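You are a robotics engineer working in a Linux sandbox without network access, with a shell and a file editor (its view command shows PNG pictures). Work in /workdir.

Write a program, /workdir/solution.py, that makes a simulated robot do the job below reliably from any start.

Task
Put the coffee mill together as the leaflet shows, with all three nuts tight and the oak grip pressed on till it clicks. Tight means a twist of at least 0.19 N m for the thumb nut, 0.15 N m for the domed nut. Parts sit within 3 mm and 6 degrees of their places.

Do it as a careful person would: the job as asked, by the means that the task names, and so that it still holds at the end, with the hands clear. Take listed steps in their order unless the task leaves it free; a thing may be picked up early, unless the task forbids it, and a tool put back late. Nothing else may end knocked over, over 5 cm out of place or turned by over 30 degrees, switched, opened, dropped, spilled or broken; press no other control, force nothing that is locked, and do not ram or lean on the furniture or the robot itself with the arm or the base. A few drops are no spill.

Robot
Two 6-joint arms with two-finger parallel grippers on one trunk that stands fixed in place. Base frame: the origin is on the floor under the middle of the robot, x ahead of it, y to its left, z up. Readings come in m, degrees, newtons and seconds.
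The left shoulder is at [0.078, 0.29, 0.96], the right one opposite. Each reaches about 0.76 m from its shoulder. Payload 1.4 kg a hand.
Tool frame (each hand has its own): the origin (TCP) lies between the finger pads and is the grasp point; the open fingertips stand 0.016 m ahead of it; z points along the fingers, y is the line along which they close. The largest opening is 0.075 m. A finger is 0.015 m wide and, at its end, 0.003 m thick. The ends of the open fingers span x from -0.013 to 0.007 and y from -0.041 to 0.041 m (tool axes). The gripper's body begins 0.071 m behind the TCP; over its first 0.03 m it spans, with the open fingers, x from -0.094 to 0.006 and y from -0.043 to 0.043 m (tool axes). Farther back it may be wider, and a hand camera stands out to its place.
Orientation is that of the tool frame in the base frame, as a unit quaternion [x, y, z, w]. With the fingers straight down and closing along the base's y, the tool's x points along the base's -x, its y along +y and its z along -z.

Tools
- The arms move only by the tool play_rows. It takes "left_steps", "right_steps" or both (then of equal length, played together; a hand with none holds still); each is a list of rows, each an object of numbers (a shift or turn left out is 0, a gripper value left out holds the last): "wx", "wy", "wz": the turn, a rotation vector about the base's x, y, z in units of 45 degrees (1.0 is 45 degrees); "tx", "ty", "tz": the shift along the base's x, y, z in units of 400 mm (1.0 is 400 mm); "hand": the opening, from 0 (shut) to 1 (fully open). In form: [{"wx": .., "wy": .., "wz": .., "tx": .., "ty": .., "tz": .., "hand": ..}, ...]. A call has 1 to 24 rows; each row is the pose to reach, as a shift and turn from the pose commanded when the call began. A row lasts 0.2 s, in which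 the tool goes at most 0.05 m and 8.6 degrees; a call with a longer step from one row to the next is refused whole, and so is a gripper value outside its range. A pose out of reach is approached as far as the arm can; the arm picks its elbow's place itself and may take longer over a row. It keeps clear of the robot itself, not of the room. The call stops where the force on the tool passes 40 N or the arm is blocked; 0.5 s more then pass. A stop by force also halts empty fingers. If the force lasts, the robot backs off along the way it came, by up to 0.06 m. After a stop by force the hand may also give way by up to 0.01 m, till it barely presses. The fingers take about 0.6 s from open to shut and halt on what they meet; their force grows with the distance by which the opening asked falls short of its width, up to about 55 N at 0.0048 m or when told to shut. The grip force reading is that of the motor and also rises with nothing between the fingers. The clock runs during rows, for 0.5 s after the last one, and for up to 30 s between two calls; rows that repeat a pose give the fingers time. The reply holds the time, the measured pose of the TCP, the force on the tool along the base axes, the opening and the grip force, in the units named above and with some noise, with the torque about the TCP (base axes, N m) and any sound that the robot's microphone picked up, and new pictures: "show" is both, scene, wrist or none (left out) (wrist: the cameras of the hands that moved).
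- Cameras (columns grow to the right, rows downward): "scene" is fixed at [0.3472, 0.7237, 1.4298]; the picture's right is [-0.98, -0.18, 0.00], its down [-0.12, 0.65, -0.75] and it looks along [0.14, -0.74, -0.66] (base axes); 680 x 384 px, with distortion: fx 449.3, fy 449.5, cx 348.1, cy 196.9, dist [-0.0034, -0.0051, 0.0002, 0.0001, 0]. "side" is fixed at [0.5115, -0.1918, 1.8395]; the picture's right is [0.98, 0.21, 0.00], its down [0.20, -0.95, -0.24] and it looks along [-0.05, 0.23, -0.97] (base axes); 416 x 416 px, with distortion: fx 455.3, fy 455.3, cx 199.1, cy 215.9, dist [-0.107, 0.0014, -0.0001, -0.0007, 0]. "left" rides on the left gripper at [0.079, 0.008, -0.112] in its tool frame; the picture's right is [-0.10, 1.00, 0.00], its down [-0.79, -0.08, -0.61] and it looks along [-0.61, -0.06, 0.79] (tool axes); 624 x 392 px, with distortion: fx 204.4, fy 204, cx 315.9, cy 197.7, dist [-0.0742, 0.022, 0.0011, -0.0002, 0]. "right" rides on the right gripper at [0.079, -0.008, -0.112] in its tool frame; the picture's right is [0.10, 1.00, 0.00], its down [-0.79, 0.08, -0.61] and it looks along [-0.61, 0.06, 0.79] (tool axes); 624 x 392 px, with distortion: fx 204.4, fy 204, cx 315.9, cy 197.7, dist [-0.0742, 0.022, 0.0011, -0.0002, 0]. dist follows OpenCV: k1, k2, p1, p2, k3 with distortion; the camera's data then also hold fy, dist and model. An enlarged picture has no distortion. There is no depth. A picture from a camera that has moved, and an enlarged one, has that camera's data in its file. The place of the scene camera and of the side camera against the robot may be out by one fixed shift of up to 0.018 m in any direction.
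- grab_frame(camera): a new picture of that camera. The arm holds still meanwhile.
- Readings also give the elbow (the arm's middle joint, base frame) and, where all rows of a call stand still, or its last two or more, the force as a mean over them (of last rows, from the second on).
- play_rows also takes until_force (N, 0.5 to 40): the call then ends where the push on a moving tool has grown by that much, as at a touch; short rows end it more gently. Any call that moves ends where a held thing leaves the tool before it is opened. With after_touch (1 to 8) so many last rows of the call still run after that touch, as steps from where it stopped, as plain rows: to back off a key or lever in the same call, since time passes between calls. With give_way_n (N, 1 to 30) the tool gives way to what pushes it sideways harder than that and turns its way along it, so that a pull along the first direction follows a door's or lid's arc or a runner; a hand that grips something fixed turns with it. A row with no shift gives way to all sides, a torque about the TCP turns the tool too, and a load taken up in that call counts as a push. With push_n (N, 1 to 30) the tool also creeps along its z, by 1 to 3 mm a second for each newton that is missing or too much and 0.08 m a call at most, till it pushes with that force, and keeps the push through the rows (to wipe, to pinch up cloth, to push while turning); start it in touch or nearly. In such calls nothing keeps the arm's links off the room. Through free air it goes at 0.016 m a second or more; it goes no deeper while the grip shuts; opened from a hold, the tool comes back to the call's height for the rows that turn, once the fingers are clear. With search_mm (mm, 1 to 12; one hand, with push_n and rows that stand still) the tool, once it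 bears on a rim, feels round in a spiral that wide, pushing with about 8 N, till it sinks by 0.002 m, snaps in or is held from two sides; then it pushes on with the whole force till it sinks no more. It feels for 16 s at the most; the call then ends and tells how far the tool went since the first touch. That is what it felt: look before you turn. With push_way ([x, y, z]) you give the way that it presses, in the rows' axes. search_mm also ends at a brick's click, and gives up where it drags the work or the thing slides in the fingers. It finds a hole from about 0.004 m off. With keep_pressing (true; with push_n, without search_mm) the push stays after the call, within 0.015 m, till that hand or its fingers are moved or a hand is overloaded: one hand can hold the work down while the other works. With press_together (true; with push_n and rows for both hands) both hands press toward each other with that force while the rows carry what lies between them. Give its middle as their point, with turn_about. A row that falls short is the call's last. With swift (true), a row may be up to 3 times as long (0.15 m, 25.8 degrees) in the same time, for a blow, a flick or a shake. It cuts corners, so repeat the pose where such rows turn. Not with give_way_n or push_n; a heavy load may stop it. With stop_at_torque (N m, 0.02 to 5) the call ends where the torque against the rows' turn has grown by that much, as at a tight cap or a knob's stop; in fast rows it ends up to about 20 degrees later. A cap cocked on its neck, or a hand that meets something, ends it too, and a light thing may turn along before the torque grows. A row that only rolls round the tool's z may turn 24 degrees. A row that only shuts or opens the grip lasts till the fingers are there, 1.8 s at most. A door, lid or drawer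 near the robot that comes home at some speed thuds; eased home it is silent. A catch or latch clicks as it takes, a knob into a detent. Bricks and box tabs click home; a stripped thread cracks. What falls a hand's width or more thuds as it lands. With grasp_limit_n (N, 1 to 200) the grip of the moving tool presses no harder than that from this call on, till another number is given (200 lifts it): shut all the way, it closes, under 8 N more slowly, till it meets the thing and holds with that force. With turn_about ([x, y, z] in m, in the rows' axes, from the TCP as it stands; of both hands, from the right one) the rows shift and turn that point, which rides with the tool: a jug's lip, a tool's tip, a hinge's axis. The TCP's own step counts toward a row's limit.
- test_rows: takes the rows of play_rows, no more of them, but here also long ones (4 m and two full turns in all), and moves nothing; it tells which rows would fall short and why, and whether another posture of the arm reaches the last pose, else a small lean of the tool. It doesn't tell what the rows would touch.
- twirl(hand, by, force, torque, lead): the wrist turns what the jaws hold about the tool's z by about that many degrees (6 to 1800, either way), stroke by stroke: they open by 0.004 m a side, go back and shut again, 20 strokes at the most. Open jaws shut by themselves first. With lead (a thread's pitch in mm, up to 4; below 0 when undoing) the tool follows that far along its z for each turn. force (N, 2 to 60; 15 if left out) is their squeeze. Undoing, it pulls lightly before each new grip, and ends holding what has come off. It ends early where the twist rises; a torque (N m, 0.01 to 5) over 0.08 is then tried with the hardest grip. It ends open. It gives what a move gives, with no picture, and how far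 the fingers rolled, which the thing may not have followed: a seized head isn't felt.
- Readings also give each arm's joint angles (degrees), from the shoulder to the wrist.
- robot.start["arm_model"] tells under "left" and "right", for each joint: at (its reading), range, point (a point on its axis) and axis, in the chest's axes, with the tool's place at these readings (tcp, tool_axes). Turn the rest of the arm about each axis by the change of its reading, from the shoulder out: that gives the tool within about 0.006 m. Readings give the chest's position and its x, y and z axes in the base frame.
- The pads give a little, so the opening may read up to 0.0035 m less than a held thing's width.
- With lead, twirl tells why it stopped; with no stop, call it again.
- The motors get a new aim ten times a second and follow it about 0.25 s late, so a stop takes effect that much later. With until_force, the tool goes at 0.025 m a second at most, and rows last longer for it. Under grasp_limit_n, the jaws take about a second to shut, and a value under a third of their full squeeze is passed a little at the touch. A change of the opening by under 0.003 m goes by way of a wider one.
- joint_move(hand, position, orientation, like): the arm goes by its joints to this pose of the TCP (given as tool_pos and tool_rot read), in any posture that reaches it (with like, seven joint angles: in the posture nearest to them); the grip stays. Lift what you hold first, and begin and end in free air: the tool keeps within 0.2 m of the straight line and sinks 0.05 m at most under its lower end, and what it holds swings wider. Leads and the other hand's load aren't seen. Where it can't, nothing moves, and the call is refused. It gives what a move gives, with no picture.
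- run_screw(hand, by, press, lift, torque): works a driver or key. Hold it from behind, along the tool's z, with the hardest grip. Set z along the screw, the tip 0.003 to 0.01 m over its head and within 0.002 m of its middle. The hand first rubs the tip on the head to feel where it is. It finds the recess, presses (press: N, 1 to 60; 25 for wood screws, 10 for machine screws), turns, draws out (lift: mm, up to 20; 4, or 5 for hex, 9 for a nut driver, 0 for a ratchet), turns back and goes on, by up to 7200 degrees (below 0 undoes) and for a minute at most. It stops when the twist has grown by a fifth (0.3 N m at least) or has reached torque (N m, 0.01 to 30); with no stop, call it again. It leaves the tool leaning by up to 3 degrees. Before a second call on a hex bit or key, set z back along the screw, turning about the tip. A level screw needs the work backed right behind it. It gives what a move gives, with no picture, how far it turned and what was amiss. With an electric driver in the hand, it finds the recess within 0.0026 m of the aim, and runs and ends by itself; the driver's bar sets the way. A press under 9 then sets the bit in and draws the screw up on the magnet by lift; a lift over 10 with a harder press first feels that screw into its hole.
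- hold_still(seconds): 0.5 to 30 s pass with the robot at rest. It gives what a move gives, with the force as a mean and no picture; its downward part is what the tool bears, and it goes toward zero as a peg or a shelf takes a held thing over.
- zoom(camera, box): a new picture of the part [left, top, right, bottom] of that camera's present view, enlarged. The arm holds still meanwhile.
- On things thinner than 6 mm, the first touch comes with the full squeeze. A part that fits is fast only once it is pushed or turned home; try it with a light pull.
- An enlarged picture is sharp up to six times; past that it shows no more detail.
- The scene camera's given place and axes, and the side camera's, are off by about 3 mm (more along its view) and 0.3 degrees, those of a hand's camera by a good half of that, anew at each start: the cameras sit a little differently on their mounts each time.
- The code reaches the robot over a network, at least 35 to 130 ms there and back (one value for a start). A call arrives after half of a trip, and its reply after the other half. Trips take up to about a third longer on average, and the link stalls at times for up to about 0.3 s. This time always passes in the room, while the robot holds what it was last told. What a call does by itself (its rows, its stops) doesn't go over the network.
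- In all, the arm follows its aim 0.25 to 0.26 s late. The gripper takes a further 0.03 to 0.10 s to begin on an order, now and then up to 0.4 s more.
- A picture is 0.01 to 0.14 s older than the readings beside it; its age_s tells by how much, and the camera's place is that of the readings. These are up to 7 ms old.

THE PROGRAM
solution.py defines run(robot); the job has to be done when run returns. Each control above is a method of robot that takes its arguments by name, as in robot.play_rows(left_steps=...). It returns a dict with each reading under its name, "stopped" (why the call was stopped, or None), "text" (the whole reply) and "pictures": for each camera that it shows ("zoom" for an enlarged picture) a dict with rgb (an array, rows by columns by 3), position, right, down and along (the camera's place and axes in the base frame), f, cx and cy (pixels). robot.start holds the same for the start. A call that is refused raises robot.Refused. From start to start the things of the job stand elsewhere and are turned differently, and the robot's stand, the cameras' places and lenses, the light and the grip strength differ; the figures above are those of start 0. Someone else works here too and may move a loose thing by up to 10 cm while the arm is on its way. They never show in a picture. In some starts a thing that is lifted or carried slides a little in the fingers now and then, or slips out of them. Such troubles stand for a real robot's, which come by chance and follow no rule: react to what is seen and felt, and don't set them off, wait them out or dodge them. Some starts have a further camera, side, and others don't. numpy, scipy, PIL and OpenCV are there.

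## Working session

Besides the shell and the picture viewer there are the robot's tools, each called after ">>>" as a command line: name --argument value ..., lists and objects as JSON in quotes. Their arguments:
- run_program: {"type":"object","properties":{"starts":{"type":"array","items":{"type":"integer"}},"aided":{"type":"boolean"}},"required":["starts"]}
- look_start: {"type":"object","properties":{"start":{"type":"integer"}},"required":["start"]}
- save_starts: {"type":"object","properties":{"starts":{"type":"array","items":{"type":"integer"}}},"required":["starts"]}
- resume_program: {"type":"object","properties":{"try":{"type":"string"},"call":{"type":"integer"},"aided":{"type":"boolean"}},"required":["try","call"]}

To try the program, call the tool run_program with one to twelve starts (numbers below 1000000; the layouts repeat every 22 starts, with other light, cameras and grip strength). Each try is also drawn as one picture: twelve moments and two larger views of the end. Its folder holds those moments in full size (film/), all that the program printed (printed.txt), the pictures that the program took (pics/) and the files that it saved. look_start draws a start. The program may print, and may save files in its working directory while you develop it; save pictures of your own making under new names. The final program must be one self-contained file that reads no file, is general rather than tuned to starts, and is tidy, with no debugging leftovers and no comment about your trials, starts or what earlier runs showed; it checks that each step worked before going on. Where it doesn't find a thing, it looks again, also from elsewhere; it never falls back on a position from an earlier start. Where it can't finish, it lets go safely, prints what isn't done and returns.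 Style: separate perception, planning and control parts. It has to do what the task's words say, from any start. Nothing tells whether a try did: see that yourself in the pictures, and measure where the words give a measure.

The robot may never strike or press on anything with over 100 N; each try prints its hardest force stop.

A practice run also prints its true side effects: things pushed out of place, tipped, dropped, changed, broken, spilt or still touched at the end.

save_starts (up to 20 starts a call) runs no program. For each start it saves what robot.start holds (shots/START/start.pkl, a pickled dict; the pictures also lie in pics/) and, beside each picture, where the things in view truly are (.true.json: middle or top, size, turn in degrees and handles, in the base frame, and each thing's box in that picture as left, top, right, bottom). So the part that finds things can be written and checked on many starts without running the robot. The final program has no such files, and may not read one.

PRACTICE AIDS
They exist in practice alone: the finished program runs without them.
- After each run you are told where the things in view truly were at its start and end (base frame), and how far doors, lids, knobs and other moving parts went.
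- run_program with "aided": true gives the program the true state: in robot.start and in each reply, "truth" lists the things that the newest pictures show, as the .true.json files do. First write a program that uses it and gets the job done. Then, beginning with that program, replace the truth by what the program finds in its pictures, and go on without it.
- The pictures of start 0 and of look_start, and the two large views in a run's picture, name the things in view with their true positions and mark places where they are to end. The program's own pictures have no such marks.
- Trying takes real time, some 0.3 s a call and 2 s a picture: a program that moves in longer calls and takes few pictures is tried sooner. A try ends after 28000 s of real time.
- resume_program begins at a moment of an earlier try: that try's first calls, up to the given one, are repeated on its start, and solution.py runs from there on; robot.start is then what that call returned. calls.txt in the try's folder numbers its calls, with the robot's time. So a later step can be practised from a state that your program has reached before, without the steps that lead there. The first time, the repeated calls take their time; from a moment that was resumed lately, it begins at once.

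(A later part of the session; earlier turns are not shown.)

```bash
cd /workdir; cat src/a_base.py src/b_shapes.py
```

```text
from contextlib import suppress
from copy import copy
from functools import cache, cached_property, partial
from itertools import combinations, islice, product

import cv2
import numpy as np
from scipy import ndimage, sparse
from scipy.linalg import block_diag
from scipy.optimize import linear_sum_assignment
from scipy.spatial import ConvexHull, KDTree
from scipy.spatial.transform import Rotation

cv2.setNumThreads(1)

MM = 0.001
DEG = np.pi / 180
UP = np.array([0.0, 0.0, 1.0])
SIDES = ("left", "right")


class Trouble(Exception):
    """A step did not work out."""


FAULTS = (Trouble, ArithmeticError, LookupError, StopIteration, ValueError, cv2.error)


# ======================================================================================
# Geometry
# ======================================================================================

def rot_x(a):
    c, s = np.cos(a), np.sin(a)
    return np.array([[1, 0, 0], [0, c, -s], [0, s, c]])


def rot_y(a):
    c, s = np.cos(a), np.sin(a)
    return np.array([[c, 0, s], [0, 1, 0], [-s, 0, c]])


def rot_z(a):
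    c, s = np.cos(a), np.sin(a)
    return np.array([[c, -s, 0], [s, c, 0], [0, 0, 1]])


def rot_exp(w):
    return cv2.Rodrigues(np.asarray(w, float))[0]


def rot_log(R):
    return Rotation.from_matrix(R).as_rotvec()


def wrap(a, period=2 * np.pi):
    return (a + period / 2) % period - period / 2


def unit(v):
    return v / np.maximum(np.linalg.norm(v, axis=-1, keepdims=True), 1e-12)


def norm(v):
    return float(np.linalg.norm(v))


def heading(a):
    return np.array([np.cos(a), np.sin(a), 0.0])


def carry(lever):
    """How a shift and turn about one point read about another, which lies at the lever from it."""
    return np.block([[np.eye(3), np.cross(np.eye(3), lever).T], [np.zeros((3, 3)), np.eye(3)]])


class Pose:
    """A rigid placement: rotation R and position p."""

    __slots__ = ("R", "p")

    def __init__(self, p=(0, 0, 0), R=None):
        self.p = np.array(p, float)
        self.R = np.eye(3) if R is None else R

    def __matmul__(self, other):
        return Pose(self.R @ other.p + self.p, self.R @ other.R)

    def __call__(self, points):
        return np.asarray(points, float) @ self.R.T + self.p

    def inv(self):
        return Pose(-self.R.T @ self.p, self.R.T)

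    def local(self, points):
        return (np.asarray(points, float) - self.p) @ self.R

    def moved(self, shift):
        return Pose(self.p + shift, self.R)

    def nudged(self, step):
        """Shifted by step[:3] and turned about its own origin by step[3:]."""
        return Pose(self.p + step[:3], rot_exp(step[3:]) @ self.R)

    def step_to(self, other):
        return np.r_[other.p - self.p, rot_log(other.R @ self.R.T)]

    @property
    def yaw(self):
        return float(np.arctan2(self.R[1, 0] - self.R[0, 1], self.R[0, 0] + self.R[1, 1]))

    @property
    def tilt(self):
        return float(np.arccos(np.clip(self.R[2, 2], -1, 1)))


def upright(p, yaw=0.0):
    return Pose(p, rot_z(yaw))


def tool_turn(azimuth, lean=0.0):
    """Fingers down, their tips leaning towards the azimuth, closing level and across it."""
    return rot_z(azimuth) @ rot_y(np.pi - lean)


class Kinematics:
    """One arm. Joints: azimuth, shoulder, elbow, wrist pitch, wrist swing, roll (radians)."""

    SHOULDER, UPPER, WRIST = 0.02, 0.264, 0.074
    FORE = np.array([-0.06, 0.0, 0.245])
    TOOL = np.array([0.044, 0.0, 0.1662])

    def __init__(self, side, start):
        model = start["arm_model"][side]
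        self.side = side
        self.sign = -1.0 if side == "left" else 1.0
        self.base = np.array([*model["point"][0][:2], round(start["chest position"][2], 3)])
        ends = np.array([self.from_reading(q) for q in np.array(model["range"]).T])
        self.low, self.high = ends.min(0), ends.max(0)

    def from_reading(self, q):
        s = self.sign
        return np.array([s * q[0], q[1], q[3], q[4], s * (q[5] - 90), s * q[6]]) * DEG

    def chain(self, q):
        """The tool's pose, and a point on each joint's axis with its direction."""
        turn = rot_z(q[0])
        shoulder = self.base + turn[:, 0] * self.SHOULDER
        elbow = shoulder + turn @ rot_y(q[1])[:, 2] * self.UPPER
        pitch = elbow + turn @ rot_y(q[1] + q[2]) @ self.FORE
        link = turn @ rot_y(q[1] + q[2] + q[3])
        wrist = pitch + link[:, 2] * self.WRIST
        R = link @ rot_x(q[4]) @ rot_z(q[5])
        points = np.array([self.base, shoulder, elbow, pitch, wrist, wrist])
        axes = np.array([UP, turn[:, 1], turn[:, 1], turn[:, 1], link[:, 0], R[:, 2]])
        return Pose(wrist + R @ self.TOOL, R), points, axes

    def forward(self, q):
        return self.chain(q)[0]

    def jacobian(self, q):
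        pose, points, axes = self.chain(q)
        return np.hstack([np.cross(axes, pose.p - points), axes]).T

    def inverse(self, pose):
        """Joint angles with the elbow up, or None where the arm is too short."""
        wrist = pose.p - pose.R @ self.TOOL - self.base
        azimuth = np.arctan2(wrist[1], wrist[0])
        M = rot_z(-azimuth) @ pose.R
        swing = -np.arcsin(np.clip(M[1, 2], -1, 1))
        pitch = np.arctan2(M[0, 2], M[2, 2]) % (2 * np.pi)
        roll = np.arctan2(M[1, 0], M[1, 1])
        out = np.hypot(wrist[0], wrist[1]) - self.SHOULDER - self.WRIST * np.sin(pitch)
        up = wrist[2] - self.WRIST * np.cos(pitch)
        fore = np.hypot(self.FORE[0], self.FORE[2])
        cos = (out ** 2 + up ** 2 - self.UPPER ** 2 - fore ** 2) / (2 * self.UPPER * fore)
        if abs(cos) > 1:
            return None
        bend = np.arccos(cos)
        shoulder = np.arctan2(out, up) - np.arctan2(fore * np.sin(bend), self.UPPER + fore * cos)
        elbow = bend - np.arctan2(self.FORE[0], self.FORE[2])
        return np.array([azimuth, shoulder, elbow, pitch - shoulder - elbow, swing, roll])

    def joints(self, reply):
        """Joint angles, refined by the finer readings of the tool and the elbow."""
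        q = self.from_reading(reply[self.side + "_joint angles"])
        tool = Pose(reply[self.side + "_tool_pos"], Rotation.from_quat(reply[self.side + "_tool_rot"]).as_matrix())
        pose, points, axes = self.chain(q)
        J = self.jacobian(q)
        elbow = np.cross(axes, points[2] - points).T * [1, 1, 0, 0, 0, 0]
        A = np.vstack([J[:3] / 1e-4, J[3:] / 1e-3, elbow / 1.5e-4, np.eye(6) / 6e-4])
        gap = pose.step_to(tool)
        b = np.r_[gap[:3] / 1e-4, gap[3:] / 1e-3, (reply[self.side + "_elbow"] - points[2]) / 1.5e-4, np.zeros(6)]
        return q + np.linalg.lstsq(A, b, rcond=None)[0]
from a_base import *


# ======================================================================================
# Shapes
# ======================================================================================

class Shape:
    """A rigid thing in its own frame, built in mm from turned and flat-sided solids.

    Its edges carry a weight that tells how surely they show in a picture."""

    def __init__(self):
        self.bands = np.zeros((0, 7))
        self.edges = np.zeros((0, 7))
        self.brows = np.zeros((0, 14))
        self.hulls = []
        self.solids = []
        self.limbs = []

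    def circle(self, r, z, weight=1.0, at=(0, 0), slopes=(), outline=0.0):
        """An edge; with the slopes (dr, dz) on both its sides, it has another weight where it is an outline."""
        a = np.linspace(0, 2 * np.pi, int(max(16, 3 * r)), endpoint=False)
        points = np.c_[at[0] + r * np.cos(a), at[1] + r * np.sin(a), np.full(len(a), z)] * MM
        edge = np.c_[points, -np.sin(a), np.cos(a), 0 * a, np.full(len(a), weight)]
        if outline > weight:
            normals = [np.c_[dz * np.cos(a), dz * np.sin(a), 0 * a - dr] for dr, dz in slopes]
            self.brows = np.r_[self.brows, np.c_[edge, np.hstack(normals), 0 * a + outline]]
        else:
            self.edges = np.r_[self.edges, edge]
        return self

    def line(self, corners, weight=1.0, step=3.0):
        corners = np.array(corners, float)
        for a, b in zip(corners, corners[1:]):
            n = int(max(3, norm(b - a) / step))
            points = (a + np.outer((np.arange(n) + 0.5) / n, b - a)) * MM
            self.edges = np.r_[self.edges, np.c_[points, np.tile([*unit(b - a), weight], (n, 1))]]
        return self

    def frame(self, x, y, z, weight=1.0, step=3.0):
        return self.line([(x[i], y[j], z) for i, j in ((0, 0), (1, 0), (1, 1), (0, 1), (0, 0))], weight, step)

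    def turned(self, profile, at=(0, 0), outline=0.5):
        """A solid of revolution: (r, z, edge weight) from the bottom, up the outside and back in."""
        for (r0, z0, _), (r1, z1, _) in zip(profile, profile[1:]):
            band = np.array([*at, r0, z0, r1, z1 + 0.01 * (z1 == z0)]) * MM
            self.bands = np.r_[self.bands, [[*band, outline * (z1 - z0 > 1.5)]]]
        for i, (r, z, weight) in enumerate(profile):
            if 0 < i < len(profile) - 1 and profile[i - 1][1] < z <= profile[i + 1][1] and r > 4:
                self.circle(r, z, weight, at, np.diff(np.array(profile[i - 1:i + 2])[:, :2], axis=0), outline)
            elif weight:
                self.circle(r, z, weight, at)
        a = np.linspace(0, 2 * np.pi, 24, endpoint=False)
        self.solids.append(MM * np.concatenate(
            [np.c_[at[0] + r * np.cos(a), at[1] + r * np.sin(a), 0 * a + z] for r, z, _ in profile]))
        return self

    def hull(self, corners):
        corners = np.array(corners, float) * MM
        self.hulls.append(np.unique(np.round(ConvexHull(corners).equations, 7), axis=0))
        self.solids.append(corners)
        return self

    def block(self, x, y, z, top=0.0, sides=0.0, bottom=0.0):
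        self.hull([(a, b, c) for a in x for b in y for c in z])
        for height, weight in ((z[1], top), (z[0], bottom)):
            if weight:
                self.frame(x, y, height, weight)
        if sides:
            for a in x:
                for b in y:
                    self.line([(a, b, z[0]), (a, b, z[1])], sides)
        return self

    def attach(self, shape, pose):
        self.limbs.append((shape, pose))
        self.solids += [pose(solid) for solid in shape.solids]
        return self

    @cached_property
    def corners(self):
        return np.concatenate(self.solids)

    @cached_property
    def centre(self):
        return (self.corners.min(0) + self.corners.max(0)) / 2

    @cached_property
    def radius(self):
        return float(np.linalg.norm(self.corners - self.centre, axis=1).max())

    @cached_property
    def skin(self):
        """Points over the surface of the solids, a few millimetres apart."""
        points = []
        for solid in self.solids:
            for a, b, c in solid[ConvexHull(solid).simplices]:
                n = int(max(norm(b - a), norm(c - a), norm(c - b)) / (3 * MM)) + 1
                i, j = np.triu_indices(n + 1)
                points.append(a + np.outer(i / n, b - a) + np.outer((n - j) / n, c - a))
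        points = np.concatenate(points)
        kept = np.unique(np.floor(points / (5 * MM)).astype(int), axis=0, return_index=True)[1]
        return np.concatenate([points[kept]] + [s[ConvexHull(s).vertices] for s in self.solids if len(s) < 20])

    def contour(self, eye):
        """The edges, with the outlines that the turned solids show to an eye."""
        sight = eye - self.brows[:, :3]
        grazed = (sight * self.brows[:, 7:10]).sum(1) * (sight * self.brows[:, 10:13]).sum(1) < 0
        brows = np.c_[self.brows[:, :6], np.where(grazed, self.brows[:, 13], self.brows[:, 6])]
        found = [self.edges, brows[brows[:, 6] > 0]]
        found += [Body(shape, pose).contour(eye) for shape, pose in self.limbs]
        for x, y, r0, z0, r1, z1, weight in self.bands[self.bands[:, 6] > 0]:
            away = np.hypot(eye[0] - x, eye[1] - y)
            cos = (r0 + (r1 - r0) / (z1 - z0) * (eye[2] - z0)) / max(away, 1e-6)
            if abs(cos) > 0.95:
                continue
            n = int(max(2, (z1 - z0) / (2.5 * MM)))
            for side in (-1, 1):
                out = heading(np.arctan2(eye[1] - y, eye[0] - x) + side * np.arccos(cos))
                a, b = [x, y, z0] + r0 * out, [x, y, z1] + r1 * out
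                points = a + np.outer((np.arange(n) + 0.5) / n, b - a)
                found.append(np.c_[points, np.tile([*unit(b - a), weight], (n, 1))])
        return np.concatenate(found)

    def hides(self, points, eye):
        """Which of the points lie behind this shape, seen from the eye."""
        rays = unit(eye - points)
        gap = self.centre - points
        along = np.maximum((gap * rays).sum(1), 0)
        near = np.flatnonzero(np.linalg.norm(gap - along[:, None] * rays, axis=1) < self.radius)
        hidden = np.zeros(len(points), bool)
        if not len(near):
            return hidden
        o, d = points[near], rays[near]
        for shape, pose in self.limbs:
            hidden[near] |= shape.hides(pose.local(o), pose.local(eye))
        far = np.linalg.norm(eye - o, axis=1)
        for planes in self.hulls:
            rate = d @ planes[:, :3].T
            t = -(o @ planes[:, :3].T + planes[:, 3] + 0.1 * MM) / np.where(np.abs(rate) < 1e-9, 1e-9, rate)
            enter = np.where(rate < 0, t, 0).max(1)
            leave = np.where(rate >= 0, t, far[:, None]).min(1)
            hidden[near] |= (enter < leave) & (leave > 0.5 * MM)
        if len(self.bands):
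            x, y, r0, z0, r1, z1, _ = self.bands.T
            slope = (r1 - r0) / (z1 - z0)
            ox, oy, r = o[:, :1] - x, o[:, 1:2] - y, r0 + slope * (o[:, 2:] - z0)
            rise = slope * d[:, 2:]
            A = (d[:, :2] ** 2).sum(1)[:, None] - rise ** 2 + 1e-12
            B = ox * d[:, :1] + oy * d[:, 1:2] - r * rise
            square = B ** 2 - A * (ox ** 2 + oy ** 2 - r ** 2)
            for sign in (-1, 1):
                t = (-B + sign * np.sqrt(np.maximum(square, 0))) / A
                s = (o[:, 2:] + t * d[:, 2:] - z0) / (z1 - z0)
                hidden[near] |= ((square > 0) & (s >= 0) & (s <= 1) & (t > 0.7 * MM) & (t < far[:, None])).any(1)
        return hidden


class Body:
    """A shape at a pose."""

    def __init__(self, shape, pose):
        self.shape, self.pose = shape, pose

    @property
    def centre(self):
        return self.pose(self.shape.centre)

    def contour(self, eye):
        edges = self.shape.contour(self.pose.local(eye))
        return np.c_[self.pose(edges[:, :3]), edges[:, 3:6] @ self.pose.R.T, edges[:, 6]]


def finger(sign):
    corners = [(-7, 0, 17), (5.5, 0, 17), (-7, 3, 17), (5.5, 3, 17), (7.5, 0, 0), (7.5, 0, -70), (7.5, 25, -70),
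               (7.5, 25, -45), (-94, 0, -62), (-94, 0, -70), (-94, 20, -70)]
    return Shape().hull(np.array(corners) * [1, sign, 1])


FINGERS = {sign: finger(sign) for sign in (-1, 1)}
PALM = (Shape().block((-95, 8), (-46, 46), (-90, -66)).block((-95, -70), (-20, 20), (-120, -90))
        .turned([(0, -200, 0), (30, -200, 0), (30, -90, 0), (0, -90, 0)], at=(-44, 0)))
CAMERA = Shape().block((68, 104), (-22, 22), (-140, -104)).block((-16, 68), (-12, 12), (-140, -118))
CHEST = Body(Shape().block((0, 166), (-430, 430), (793, 862)), Pose())


def gripper(tool, opening):
    return [Body(PALM, tool)] + [Body(shape, tool @ Pose([0, sign * opening / 2, 0])) for sign, shape in FINGERS.items()]
```

```bash
cd /workdir; cat src/c_parts.py src/d_vision.py
```

```text
from b_shapes import *


# ======================================================================================
# The parts of the mill (mm; each origin lies at the middle of the foot)
# ======================================================================================

TABLE = 0.74
LEDGE, LINTEL, POCKET, LID, STUD_TIP = 13.4, 55.3, 78.2, 87.5, 152.8
STUDS = (-54, 54)
PIN = 87.3


def box_shape():
    shape = Shape().block((-73.8, 73.8), (-77, 73.8), (0, LEDGE), 0.7, 0.5, 0.4).block((-45, 45), (55, 65), (LEDGE, LINTEL))
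    shape.frame((-65, 65), (-65, 65), LID).circle(24.35, LID).circle(4.15, POCKET + 0.7)
    shape.turned([(34.5, LID, 0), (24.35, LID, 0), (24.35, POCKET, 0), (0, POCKET, 0)])
    shape.line([(-45, -65, LEDGE), (-45, -65, LINTEL), (45, -65, LINTEL), (45, -65, LEDGE)], 0.7)
    shape.line([(x, y, LEDGE) for x, y in ((-45, -65), (-65, -65), (-65, 65), (65, 65), (65, -65), (45, -65))], 0.3)
    shape.line([(x, -65.4, z) for x, z in ((-28, 67), (28, 67), (28, 82.1), (-28, 82.1), (-28, 67))])
    for k in (-1, 1):
        shape.block((45 * k, 65 * k), (-65, 65), (LEDGE, LINTEL))
        shape.block((25.3 * k, 65 * k), (-65, 65), (LINTEL, LID)).block((-65, 65), (25.3 * k, 65 * k), (LINTEL, LID))
        for y in (-65, 65):
            shape.line([(65 * k, y, LEDGE), (65 * k, y, LID)], 0.7)
        shape.line([(x, y * k, LID) for x, y in ((-4.5, 24.3), (-4.5, 29.4), (4.5, 29.4), (4.5, 24.3))], 1, 1)
        shape.frame((-10.7, 10.7), (11.6 * k, 17.2 * k), POCKET + 0.7, 1, 2)
    for x in STUDS:
        shape.turned([(2.8, LID, 0), (2.8, 138, 1), (3, 138.1, 0), (3, 151.1, 0), (2, STUD_TIP, 1), (0, STUD_TIP, 0)], (x, 0), 1)
    return shape


def drawer_shape():
    shape = Shape().block((-50, 50), (-7.5, 0), (0, 46), 1, 0.5, 0.5).block((-37.7, 37.7), (0, 115.6), (0, 4.5))
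    shape.block((-37.7, 37.7), (0, 7.1), (0, 40.1)).block((-37.7, 37.7), (109.7, 116.1), (0, 40.1))
    shape.frame((-37.7, 37.7), (7.1, 109.7), 40.1, 0.8).frame((-37.7, 37.7), (7.1, 109.7), 4.5, 0.2)
    shape.line([(-40, 116.2, 40.1), (40, 116.2, 40.1)], 0.7).line([(-40, 117.1, 0), (40, 117.1, 0)], 0.3)
    for k in (-1, 1):
        shape.block((37.7 * k, 44.7 * k), (0, 115.6), (0, 40.1))
        shape.line([(44.7 * k, 0, 40.1), (44.7 * k, 111, 40.1)]).line([(44.7 * k, 0, 0), (44.7 * k, 111, 0)], 0.5)
    knob = Shape().turned([(0, 0, 0), (3.75, 0, 0), (3.75, 7.6, 0)], outline=1)
    knob.turned([(0, 7.6, 0), (8.5, 7.6, 1), (8.5, 18.9, 0.7), (5, 21.8, 0.5), (0, 21.8, 0)], outline=1)
    return shape.attach(knob, Pose(np.array([0, -7.5, 22]) * MM, rot_x(np.pi / 2)))


def ring_shape():
    shape = Shape().turned([(15.95, 0, 0.7), (21.1, 0, 0.2), (24.03, 1.95, 0.3), (24.03, 19.1, 1), (23, 20.1, 0.4),
                            (20.42, 20.1, 1), (15.95, 0, 0)])
    for k in (-1, 1):
        shape.block((-3.95, 3.95), (23.6 * k, 28.7 * k), (2, 8.4))
        shape.line([(x, y * k, 8.4) for x, y in ((-3.95, 23.7), (-3.95, 28.7), (3.95, 28.7), (3.95, 23.7))], 1, 1)
        for x in (-3.95, 3.95):
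            shape.line([(x, 28.7 * k, 2), (x, 28.7 * k, 8.4)], 0.7, 1).line([(x, 23.7 * k, 2), (x, 23.7 * k, 8.4)], 0.5, 1)
    return shape


def tube(radius, bore, height, chamfer):
    return Shape().turned([(bore, 0, 0.3), (radius - 0.3, 0, 0.6), (radius, 0.4, 0), (radius, height - chamfer, 0.5),
                           (radius - 0.6, height, 1), (bore, height, 1), (bore, 0, 0)])


def spindle_shape():
    shape = Shape().turned([(0, 0, 0), (2.5, 0, 0), (4.05, 2, 0), (4.05, 15.8, 0), (14.35, 15.8, 0.7), (8.05, 35.6, 0.7), (0, 35.6, 0)], outline=1)
    shape.turned([(6, 35.6, 0.5), (6, 122.2, 0.5), (5.5, 122.7, 0.5), (0, 122.7, 0)], outline=1)
    return with_square(shape)


def with_square(shape):
    shape.block((-3.4, 3.4), (-3.4, 3.4), (122.7, 132.2), 1, 1, 0.5)
    return shape.turned([(2.95, 132.2, 0), (2.95, 143.8, 0), (2, 145, 0.7), (0, 145, 0)], outline=1)


class Grasp:
    """The tool's pose in a part's frame, the width between the fingers, and how little it is liked.

    A rough grasp serves to move a part about the table, but not to fit it."""

    def __init__(self, tool, width, cost=0.0, rough=False):
        self.tool, self.width, self.cost, self.rough = tool, width, cost, rough


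def pinches(tips, width, azimuths=(0,), leans=range(-30, 51, 10), slant=0, cost=0.0, rough=False):
    """Grasps whose fingertips reach down to a point (mm, degrees)."""
    grasps = []
    for azimuth in azimuths:
        R = rot_x(slant * DEG) @ tool_turn(azimuth * DEG)
        for lean in np.array(leans) * DEG:
            pad = np.array(tips) - R[:, 2] * (7 * np.cos(lean) + 6 * abs(np.sin(lean)))
            grasps.append(Grasp(Pose(pad * MM, R @ rot_y(-lean)) @ Pose([0, 0, -10 * MM]), width * MM, cost, rough))
    return grasps


class Kind:
    """A sort of part. It looks the same in so many turns about its axis, and is held with a squeeze (N).

    Its rests are the ways in which it can lie on a level plane, the first one on its foot."""

    ROUND = 24

    def __init__(self, name, shape, grasps=(), turns=ROUND, squeeze=20, count=1, reversible=False):
        self.name, self.shape, self.grasps = name, shape, list(grasps)
        self.turns, self.squeeze, self.count = turns, squeeze, count
        self.rests = [self.resting(np.eye(3))]
        self.likes = [upright((0, 0, 0), 2 * np.pi * k / turns) for k in range(turns)]
        if reversible:
            self.likes += [Pose(2 * shape.centre * UP, rot_x(np.pi)) @ like for like in self.likes]

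    def alike(self, pose):
        return [pose @ like for like in self.likes]

    def resting(self, R):
        return Pose([*-(R @ self.shape.centre)[:2], -(self.shape.corners @ R[2]).min()], R)

    def may_lie(self, R, point, width, leans=range(-40, 51, 10)):
        """Add a rest, and grasps across it round a point of the part (mm)."""
        rest = self.resting(R)
        x, y, z = rest(np.array(point) * MM) / MM
        self.rests.append(rest)
        self.grasps += [Grasp(rest.inv() @ grasp.tool, grasp.width, 0.3)
                        for grasp in pinches((x, y, max(z - 8, 2.5)), width, ALONG, leans)]

    def settled(self, pose, level=TABLE):
        """The pose nearest to this one in which the part rests on a level."""
        up = max((rest.R[2] @ like.R for rest in self.rests for like in self.likes), key=lambda up: up @ pose.R[2])
        R = pose.R @ Rotation.align_vectors([pose.R[2]], [up])[0].as_matrix()
        return self.resting(R).moved([*pose(self.shape.centre)[:2], level])


class Thing(Body):
    """A part at a pose. Its merit tells how surely it was recognised."""

    def __init__(self, kind, pose):
        super().__init__(kind.shape, pose)
        self.kind, self.merit = kind, 1.0


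ALONG, ACROSS = (0, 180), (90, 270)
MILD = range(-20, 31, 10)
BOX = Kind("box", box_shape(), [
    grasp for azimuth in range(0, 360, 90) for k in (-1, 1)
    for grasp in pinches(rot_z(azimuth * DEG) @ [-3, 43.5 * k, 77], 43, [azimuth], range(-10, 41, 10))], 1, 200)
DRAWER = Kind("drawer", drawer_shape(), (
    pinches((0, -0.2, 27), 14.6, ALONG, MILD) + pinches((0, 113, 22), 7, ALONG, MILD, cost=0.5)
    + pinches((41.2, 45, 22), 7, ACROSS, MILD, cost=0.2) + pinches((-41.2, 45, 22), 7, ACROSS, MILD, cost=0.2)), 1, 200)
RACK = Kind("rack", Shape().block((-74, 74), (-26.5, 26.5), (0, 22), 1, 0.5, 0.7)
            .circle(8, 22, 0.5, (-50, 0)).circle(8, 22, 0.5).circle(8, 22, 0.5, (50, 0)), turns=2)
RACK_HOLES = [Pose(np.array([x, 0, 7]) * MM) for x in (-50, 0, 50)]
RING = Kind("ring burr", ring_shape(), [grasp for azimuth in range(0, 180, 15) for grasp in pinches(
    (0, 0, 12), 47, [azimuth], MILD, cost=0.5 * np.cos(azimuth * DEG) ** 8)]
    + pinches((0, 0, 10), 47, range(0, 180, 15), (40, 50), rough=True), 2, 35)
SPINDLE = Kind("spindle", spindle_shape(), pinches((0, 0, 97), 12, range(0, 90, 15), range(-30, 61, 10)), 4, 200)
SPACER = Kind("spacer", tube(7.45, 3.3, 42.2, 0.5),
              pinches((0, 0, 20), 15) + pinches((0, 0, 29), 15, leans=(54, 57, 60), rough=True)
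              + pinches((-2, 0, 35), 15, leans=(62, 64), cost=0.5, rough=True), count=2, reversible=True)
HOPPER = Kind("hopper", Shape().turned([(25.8, 0, 0.5), (28.9, 0, 0.5), (28.9, 10.7, 0.5), (43.05, 41, 1), (39.72, 41, 1),
                                        (21.4, 10.6, 0.7), (25.8, 9, 0), (25.8, 0, 0)]),
              pinches((0, 34.8, 28.6), 4.5, ALONG, range(-30, 41, 10), slant=-28), squeeze=200)
BRIDGE = Kind("bridge", Shape().block((-66, 66), (-12, 12), (0, 11.9), 1, 0.3, 0.7)
              .turned([(6.35, 11.9, 0), (10.55, 11.9, 0.7), (10.55, 16, 1), (6.35, 16, 1), (6.35, 11.9, 0)])
              .circle(3.6, 11.9, 1, (STUDS[0], 0)).circle(3.6, 11.9, 1, (STUDS[1], 0)),
              [grasp for x in (0, -18, 18, -40) for grasp in pinches((x, 0, 2.5), 24, cost=(x / 35) ** 2)], 2, 200)
NUT = Kind("thumb nut", tube(11.95, 3.35, 12.05, 1.15), pinches((0, 0, 3), 24.5), count=2)
SPRING = Kind("spring", Shape().turned([(7.4, 0, 0), (8.3, 0.4, 0.5), (8.68, 1.3, 0), (8.68, 14.7, 0), (8.3, 15.6, 0), (7.4, 16, 0),
                                        (6.6, 15.6, 0.3), (6.2, 14.7, 0), (6.2, 1.3, 0), (7.4, 0, 0)], outline=1),
              pinches((0, 0, 7), 18), squeeze=15, reversible=True)
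WHEEL = Kind("grind wheel", tube(20.47, 6.46, 12.1, 0.85), pinches((0, 0, 3), 41))
COLLAR = Kind("collar", tube(13.07, 6.47, 10.1, 0.5), pinches((0, 0, 2.5), 26))
CRANK = Kind("crank", Shape().block((-11.1, 97), (-9.5, 9.5), (0, 11.5), 1, 0.3, 0.7).frame((-4, 4), (-4, 4), 11.5, 1, 1.5)
             .turned([(4, 11.5, 0.3), (4, 33, 0), (2.65, 34.7, 1), (0, 34.7, 0)], (PIN, 0), 1),
             [grasp for x in (15, 35, 60) for grasp in pinches((x, 0, 2.5), 19, ALONG, cost=((x - 30) / 35) ** 2)], 1, 200)
DOME = Kind("domed nut", Shape().turned([(0, 0, 0), (12.4, 0.3, 0.5), (12.4, 13.5, 0.5), (11.1, 15, 0.7), (10.6, 17, 0), (9.2, 19.8, 0),
                                         (5.6, 22.1, 0), (3, 23, 0), (0, 23.4, 0)], outline=1), pinches((0, 0, 3), 24.8))
GRIP = Kind("oak grip", Shape().turned([(0, 0, 0), (10.57, 0, 0.7), (12.18, 8.3, 0), (13.5, 16.6, 0), (13.42, 24, 0.7), (13.3, 29.8, 0),
                                        (10.98, 35.15, 0.7), (0, 36.4, 0)], outline=1), pinches((0, 0, 14), 26.6), squeeze=200)
KINDS = (BOX, DRAWER, RACK, HOPPER, BRIDGE, CRANK, RING, WHEEL, SPINDLE, GRIP, NUT, COLLAR, DOME, SPRING, SPACER)
KIT = [kind for kind in KINDS for _ in range(kind.count)]

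# Colours as tints: the logarithms of red to green, of blue to green and of green.
COLOURS = {BOX: (0.30, -0.20, 4.1), DRAWER: (0.18, -0.25, 4.7), RACK: (0.2, -0.3, 4.9), HOPPER: (0.34, -0.37, 4.1),
           BRIDGE: (0.02, 0.01, 4.1), CRANK: (0, 0, 4.2), RING: (-0.04, -0.05, 4.4), WHEEL: (0.02, 0.01, 4.1),
           SPINDLE: (0.06, -0.10, 4.7), GRIP: (0.27, -0.37, 4.6), NUT: (0.19, -0.68, 4.55), COLLAR: (0.02, -0.04, 5.2),
           DOME: (-0.02, -0.03, 4.8), SPRING: (0.01, -0.02, 4.85), SPACER: (0.12, -0.6, 4.4)}

# Points on the brass plate and the brass knob, which tell the front from the back.
BRASS = (0.2, -0.6, 4.55)
FRONTS = {BOX: np.array([*product(range(-22, 23, 4), [-66], (71, 78))]) * MM,
          DRAWER: np.array([(8.8 * np.sin(a), y, 22 + 8.8 * np.cos(a)) for a in (-0.8, -0.4, 0, 0.4, 0.8) for y in (-18, -21, -24)]) * MM}

SPACER.may_lie(rot_y(90 * DEG), (0, 0, 24), 15)
SPINDLE.may_lie(rot_y(94.5 * DEG), (0, 0, 100), 12)
SPRING.may_lie(rot_y(90 * DEG), (0, 0, 10), 18)
GRIP.may_lie(rot_y(90 * DEG), (0, 0, 21), 27)
DOME.may_lie(rot_y(90 * DEG), (0, 0, 10), 24.8)

# Where a fingertip can hook over the heavy parts to draw them over the table.
HOLDS = {BRIDGE: [(x, 0, 11.9) for x in (-42, -24, 24, 42)], CRANK: [(x, 0, 11.5) for x in (10, 35, 60)]}

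SPINDLE_TOP, STUD_PAIR = with_square(Shape()), Shape()
for stud in STUDS:
    STUD_PAIR.turned([(3, LID, 0), (3, STUD_TIP, 0), (0, STUD_TIP, 0)], (stud, 0))
DRAWER_PUSHES = pinches((0, -33, 14), 0, ALONG, range(-20, 41, 10))


class Seat:
    """Where a part belongs in the box's frame (mm).

    Its foot comes down from over everything, finds an opening at each gate, and is let go at rest."""

    def __init__(self, kind, place, gates=(), over=0, rest=None, play=0.6, twist=0.0):
        self.kind, self.pose = kind, Pose(np.array(place) * MM)
        self.gates, self.over = np.array(gates) * MM, max((over, *gates)) * MM
        self.rest, self.play, self.twist = (rest or place[2]) * MM, play * MM, twist


SHOULDER, SQUARE, SPINDLE_TIP = 184.5, 194, 206.8
SEATS = (
    Seat(DRAWER, (0, -65, LEDGE)),
    Seat(RING, (0, 0, POCKET), [LID], play=0.7),
    Seat(SPINDLE, (0, 0, 61.8), [POCKET], over=98.3),
    *(Seat(SPACER, (x, 0, LID), [STUD_TIP]) for x in STUDS),
    Seat(HOPPER, (0, 0, LID), [98.3], over=SPINDLE_TIP, play=1.0),
    Seat(BRIDGE, (0, 0, 129.6), [SHOULDER, STUD_TIP], over=SPINDLE_TIP),
    *(Seat(NUT, (x, 0, 141.5), [STUD_TIP], rest=147, twist=0.29) for x in STUDS),
    Seat(SPRING, (0, 0, 145.5), [SHOULDER], over=SPINDLE_TIP),
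    Seat(WHEEL, (0, 0, 161.5), [SHOULDER], over=SPINDLE_TIP),
    Seat(COLLAR, (0, 0, 173.5), [SHOULDER], over=SPINDLE_TIP),
    Seat(CRANK, (0, 0, SHOULDER), [SPINDLE_TIP, SQUARE]),
    Seat(DOME, (0, 0, 196), [SPINDLE_TIP], rest=201, twist=0.28),
    Seat(GRIP, (PIN, 0, 196), [219], rest=203),
)
from c_parts import *


# ======================================================================================
# Perception: pictures and the fitting of shapes to them
# ======================================================================================

def camera_pose(picture):
    u, _, vt = np.linalg.svd(np.column_stack([picture["right"], picture["down"], picture["along"]]))
    return Pose(picture["position"], u @ vt)


class View:
    """A picture without distortion, the pose of its camera, and the bodies that ride with it."""

    def __init__(self, rgb, f, centre, pose, riders=()):
        self.rgb, self.f, self.centre, self.pose, self.riders = rgb, f, np.array(centre), pose, riders
        self.size = np.array(rgb.shape[1::-1])

    @classmethod
    def of(cls, picture, pose, riders=()):
        rgb, f, cx, cy = np.ascontiguousarray(picture["rgb"]), picture["f"], picture["cx"], picture["cy"]
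        if np.any(picture.get("dist", 0)):
            K = np.array([[f, 0, cx], [0, picture.get("fy", f), cy], [0, 0, 1]])
            maps = cv2.initUndistortRectifyMap(K, np.array(picture["dist"], float), None,
                                               np.array([[f, 0, cx], [0, f, cy], [0, 0, 1]]), rgb.shape[1::-1], cv2.CV_32FC1)
            rgb = cv2.remap(rgb, *maps, cv2.INTER_CUBIC, borderMode=cv2.BORDER_REPLICATE)
        return cls(rgb, f, (cx, cy), pose, riders)

    def move_to(self, pose):
        change = pose @ self.pose.inv()
        self.pose, self.riders = pose, [Body(body.shape, change @ body.pose) for body in self.riders]

    def shrunk(self, k):
        if k == 1:
            return self
        w, h = self.size // k
        rgb = cv2.resize(self.rgb[:h * k, :w * k], (w, h), interpolation=cv2.INTER_AREA)
        return View(rgb, self.f / k, (self.centre + 0.5) / k - 0.5, self.pose, self.riders)

    def project(self, points):
        c = self.pose.local(points)
        return c[..., :2] / np.maximum(c[..., 2:], 1e-3) * self.f + self.centre

    def rays(self, pixels):
        c = (np.asarray(pixels, float) - self.centre) / self.f
        return unit(np.concatenate([c, np.ones_like(c[..., :1])], -1)) @ self.pose.R.T

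    def inside(self, pixels, margin=0):
        return ((pixels >= margin) & (pixels <= self.size - 1 - margin)).all(-1)

    def scale(self, point):
        """Pixels for a metre at that point."""
        return self.f / max(self.pose.local(point)[2], 0.02)

    def flow(self, points):
        """How the pixels move as the points do."""
        c = self.pose.local(points)
        depth = np.maximum(c[:, 2], 1e-3)[:, None, None]
        return self.f / depth * (self.pose.R.T[:2] - c[:, :2, None] / depth * self.pose.R.T[2])

    def sees(self, points, bodies):
        seen = self.inside(self.project(points), 2)
        for body in [*self.riders, *bodies]:
            if seen.any():
                seen[seen] = ~body.shape.hides(body.pose.local(points[seen]), body.pose.local(self.pose.p))
        return seen

    def sample(self, pixels):
        pixels = pixels.astype(np.float32)
        return cv2.remap(self.rgb.astype(np.float32), pixels[..., 0], pixels[..., 1], cv2.INTER_CUBIC,
                         borderMode=cv2.BORDER_REPLICATE)

    @cached_property
    def field(self):
        return edge_field(self.rgb)


def edge_field(rgb):
    """The strength of the edges, levelled off, times the cosine and sine of twice their direction."""
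    image = cv2.GaussianBlur(rgb.astype(np.float32), (0, 0), 0.7)
    gx, gy = cv2.Sobel(image, -1, 1, 0, scale=1 / 8), cv2.Sobel(image, -1, 0, 1, scale=1 / 8)
    add = np.ones((1, 3), np.float32)
    c, s = cv2.transform(gx * gx - gy * gy, add), cv2.transform(2 * gx * gy, add)
    return np.dstack([c, s]) / (cv2.magnitude(c, s) + 60)[..., None]


def splat(pixels, values, size):
    """An image with the values spread at the pixels."""
    image = np.zeros((size[1] + 1, size[0] + 1, values.shape[1]), np.float32)
    low = np.floor(pixels).astype(int)
    for step in ((0, 0), (0, 1), (1, 0), (1, 1)):
        share = np.prod(1 - np.abs(pixels - low - step), axis=1)
        np.add.at(image, (low[:, 1] + step[1], low[:, 0] + step[0]), values * share[:, None])
    return image


class Outline:
    """The edge points of some bodies that a view shows."""

    def __init__(self, bodies, view, others=()):
        rows = np.concatenate([body.contour(view.pose.p) for body in bodies])
        rows = rows[view.sees(rows[:, :3], [*bodies, *others])]
        self.points, self.pixels, self.flow = rows[:, :3], view.project(rows[:, :3]), view.flow(rows[:, :3])
        along = np.einsum("nij,nj->ni", self.flow, rows[:, 3:6])
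        length = np.linalg.norm(along, axis=1) / np.maximum(np.linalg.norm(self.flow, axis=(1, 2)), 1e-9)
        self.weight = rows[:, 6] * np.clip(2 * length, 0, 1)
        self.tangent = unit(along)
        self.normal = self.tangent[:, ::-1] * [1, -1]

    def template(self):
        x, y = self.normal.T
        return np.c_[x * x - y * y, 2 * x * y] * (self.weight / self.weight.sum())[:, None]

    def jacobian(self, pivot):
        """How far each point moves across its edge with a shift, and a turn about the pivot."""
        across = np.einsum("ni,nij->nj", self.normal, self.flow)
        return np.c_[across, np.cross(self.points - pivot, across)]

    def peaks(self, view, reach):
        """Places and strengths of the edges that the picture shows across each point."""
        steps = np.arange(-reach - 1, reach + 1.1, 0.5)
        across = self.pixels[:, None] + steps[:, None] * self.normal[:, None]
        strips = view.sample(np.concatenate([across + k * self.tangent[:, None] for k in (-1.2, 0, 1.2)], 1))
        profile = strips.reshape(len(across), 3, len(steps), 3).mean(1)
        rise = np.linalg.norm(profile[:, 2:] - profile[:, :-2], axis=2)
        before, here, after = rise[:, :-2], rise[:, 1:-1], rise[:, 2:]
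        peak = (here >= before) & (here > after)
        place = steps[2:-2] + 0.25 * (after - before) / np.maximum(2 * here - before - after, 1e-6)
        return np.where(peak, place, 1e3), np.where(peak, here ** 2 / (here ** 2 + 8.0 ** 2), 0)


def spread(shift, turn, R=np.eye(3), lever=(0, 0, 0)):
    """Covariance of a pose from its errors along (mm) and about (degrees) axes R, from which it lies at the lever."""
    cov = np.zeros((6, 6))
    cov[:3, :3] = R @ np.diag((np.ones(3) * shift * MM) ** 2) @ R.T
    cov[3:, 3:] = R @ np.diag((np.ones(3) * turn * DEG) ** 2) @ R.T
    return carry(lever) @ cov @ carry(lever).T


class Fit:
    """The pose of a group of bodies, drawn from a first guess towards the edges in pictures.

    The quality is the share of the expected edges that were met."""

    def __init__(self, bodies, cov, others=()):
        self.guess = self.pose = bodies[0].pose
        self.members = [(body.shape, self.pose.inv() @ body.pose) for body in bodies]
        self.prior, self.cov, self.others = cov, cov, others
        self.quality = self.shown = 0.0

    @property
    def bodies(self):
        return [Body(shape, self.pose @ pose) for shape, pose in self.members]

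    def slide(self, view):
        """Shift the outline over the picture to where it matches best."""
        outline = Outline(self.bodies, view, self.others)
        if outline.weight.sum() < 3:
            return self
        flow = view.flow(outline.points.mean(0)[None])[0]
        cov = flow @ self.prior[:3, :3] @ flow.T
        reach = int(3 * np.sqrt(np.linalg.eigvalsh(cov)[-1])) + 2
        low = np.floor(outline.pixels.min(0)).astype(int)
        size = np.ceil(outline.pixels.max(0)).astype(int) - low + 1
        field = cv2.copyMakeBorder(view.field, reach, reach + 2, reach, reach + 2, cv2.BORDER_CONSTANT)
        field = field[low[1]:low[1] + size[1] + 1 + 2 * reach, low[0]:low[0] + size[0] + 1 + 2 * reach]
        score = cv2.matchTemplate(field, splat(outline.pixels - low, outline.template(), size), cv2.TM_CCORR)
        shifts = np.dstack(np.meshgrid(*[np.arange(-reach, reach + 1)] * 2))
        score = score - 0.008 * np.einsum("yxi,ij,yxj->yx", shifts, np.linalg.inv(cov + np.eye(2)), shifts)
        best = shifts[np.unravel_index(score.argmax(), score.shape)]
        self.pose = self.pose.moved(self.prior[:3, :3] @ flow.T @ np.linalg.solve(cov, best))
        return self

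    def refine(self, views, reach=4, rounds=2):
        stiffness = np.linalg.inv(self.prior)
        for slack in np.geomspace(reach / 2, 0.9, rounds):
            outlines = [(Outline(self.bodies, view, self.others), view) for view in views]
            outlines = [(o, view) for o, view in outlines if o.weight.sum() > 2]
            if not outlines:
                self.quality = self.shown = 0.0
                return self
            J = np.concatenate([o.jacobian(self.pose.p) for o, _ in outlines])
            weight = np.concatenate([o.weight for o, _ in outlines])
            place, strength = (np.concatenate(x) for x in zip(*[o.peaks(view, reach) for o, view in outlines]))
            trust = weight / weight.sum() * min(weight.sum(), 40) / 0.3 ** 2
            gone, step, rows = self.guess.step_to(self.pose), np.zeros(6), np.arange(len(J))
            for width in np.geomspace(slack, max(slack / 2, 0.7), 5):
                pull = strength / (1 + ((place - (J @ step)[:, None]) / width) ** 2) ** 2
                chosen = pull.argmax(1)
                w = trust * pull[rows, chosen]
                H = J.T * w @ J + stiffness
                step = np.linalg.solve(H, J.T @ (w * place[rows, chosen]) - stiffness @ gone)
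            met = (strength * np.exp(-0.5 * (place - (J @ step)[:, None]) ** 2)).max(1)
            self.pose, self.cov = self.pose.nudged(step), np.linalg.inv(H)
            self.quality, self.shown = float(met @ weight / weight.sum()), float(weight.sum())
        return self

    @property
    def merit(self):
        gone = self.guess.step_to(self.pose)
        return self.quality - 0.004 * gone @ np.linalg.solve(self.prior, gone)

    def starts(self, scale):
        """Turns away from the guess that the prior allows and that would lead to other edges."""
        radius = self.bodies[0].shape.radius
        sizes, axes = np.linalg.eigh(self.prior[3:, 3:])
        steps = [np.zeros(6)]
        for size, axis in zip(np.sqrt(sizes), axes.T):
            count = min(int(size * radius * scale / 1.5), 4)
            steps += [self.prior[:, 3:] @ axis / size * 2 * k / max(count, 1.3) for k in range(-count, count + 1) if k]
        return steps

    def locate(self, view):
        """Search a coarse copy of the picture, then refine in ever finer ones. Returns the best fit."""
        first = self.bodies[0]
        k = int(np.clip(first.shape.radius * view.scale(first.centre) / 35, 1, 4))
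        levels = [view.shrunk(level) for level in sorted({k, max(k // 2, 1), 1}, reverse=True)]
        fits = []
        for step in self.starts(levels[0].scale(first.centre)):
            fit = copy(self)
            fit.pose = self.pose.nudged(step)
            fit.slide(levels[0])
            for level in levels:
                fit.refine([level])
            fits.append(fit)
        return max(fits, key=lambda fit: fit.merit)
```

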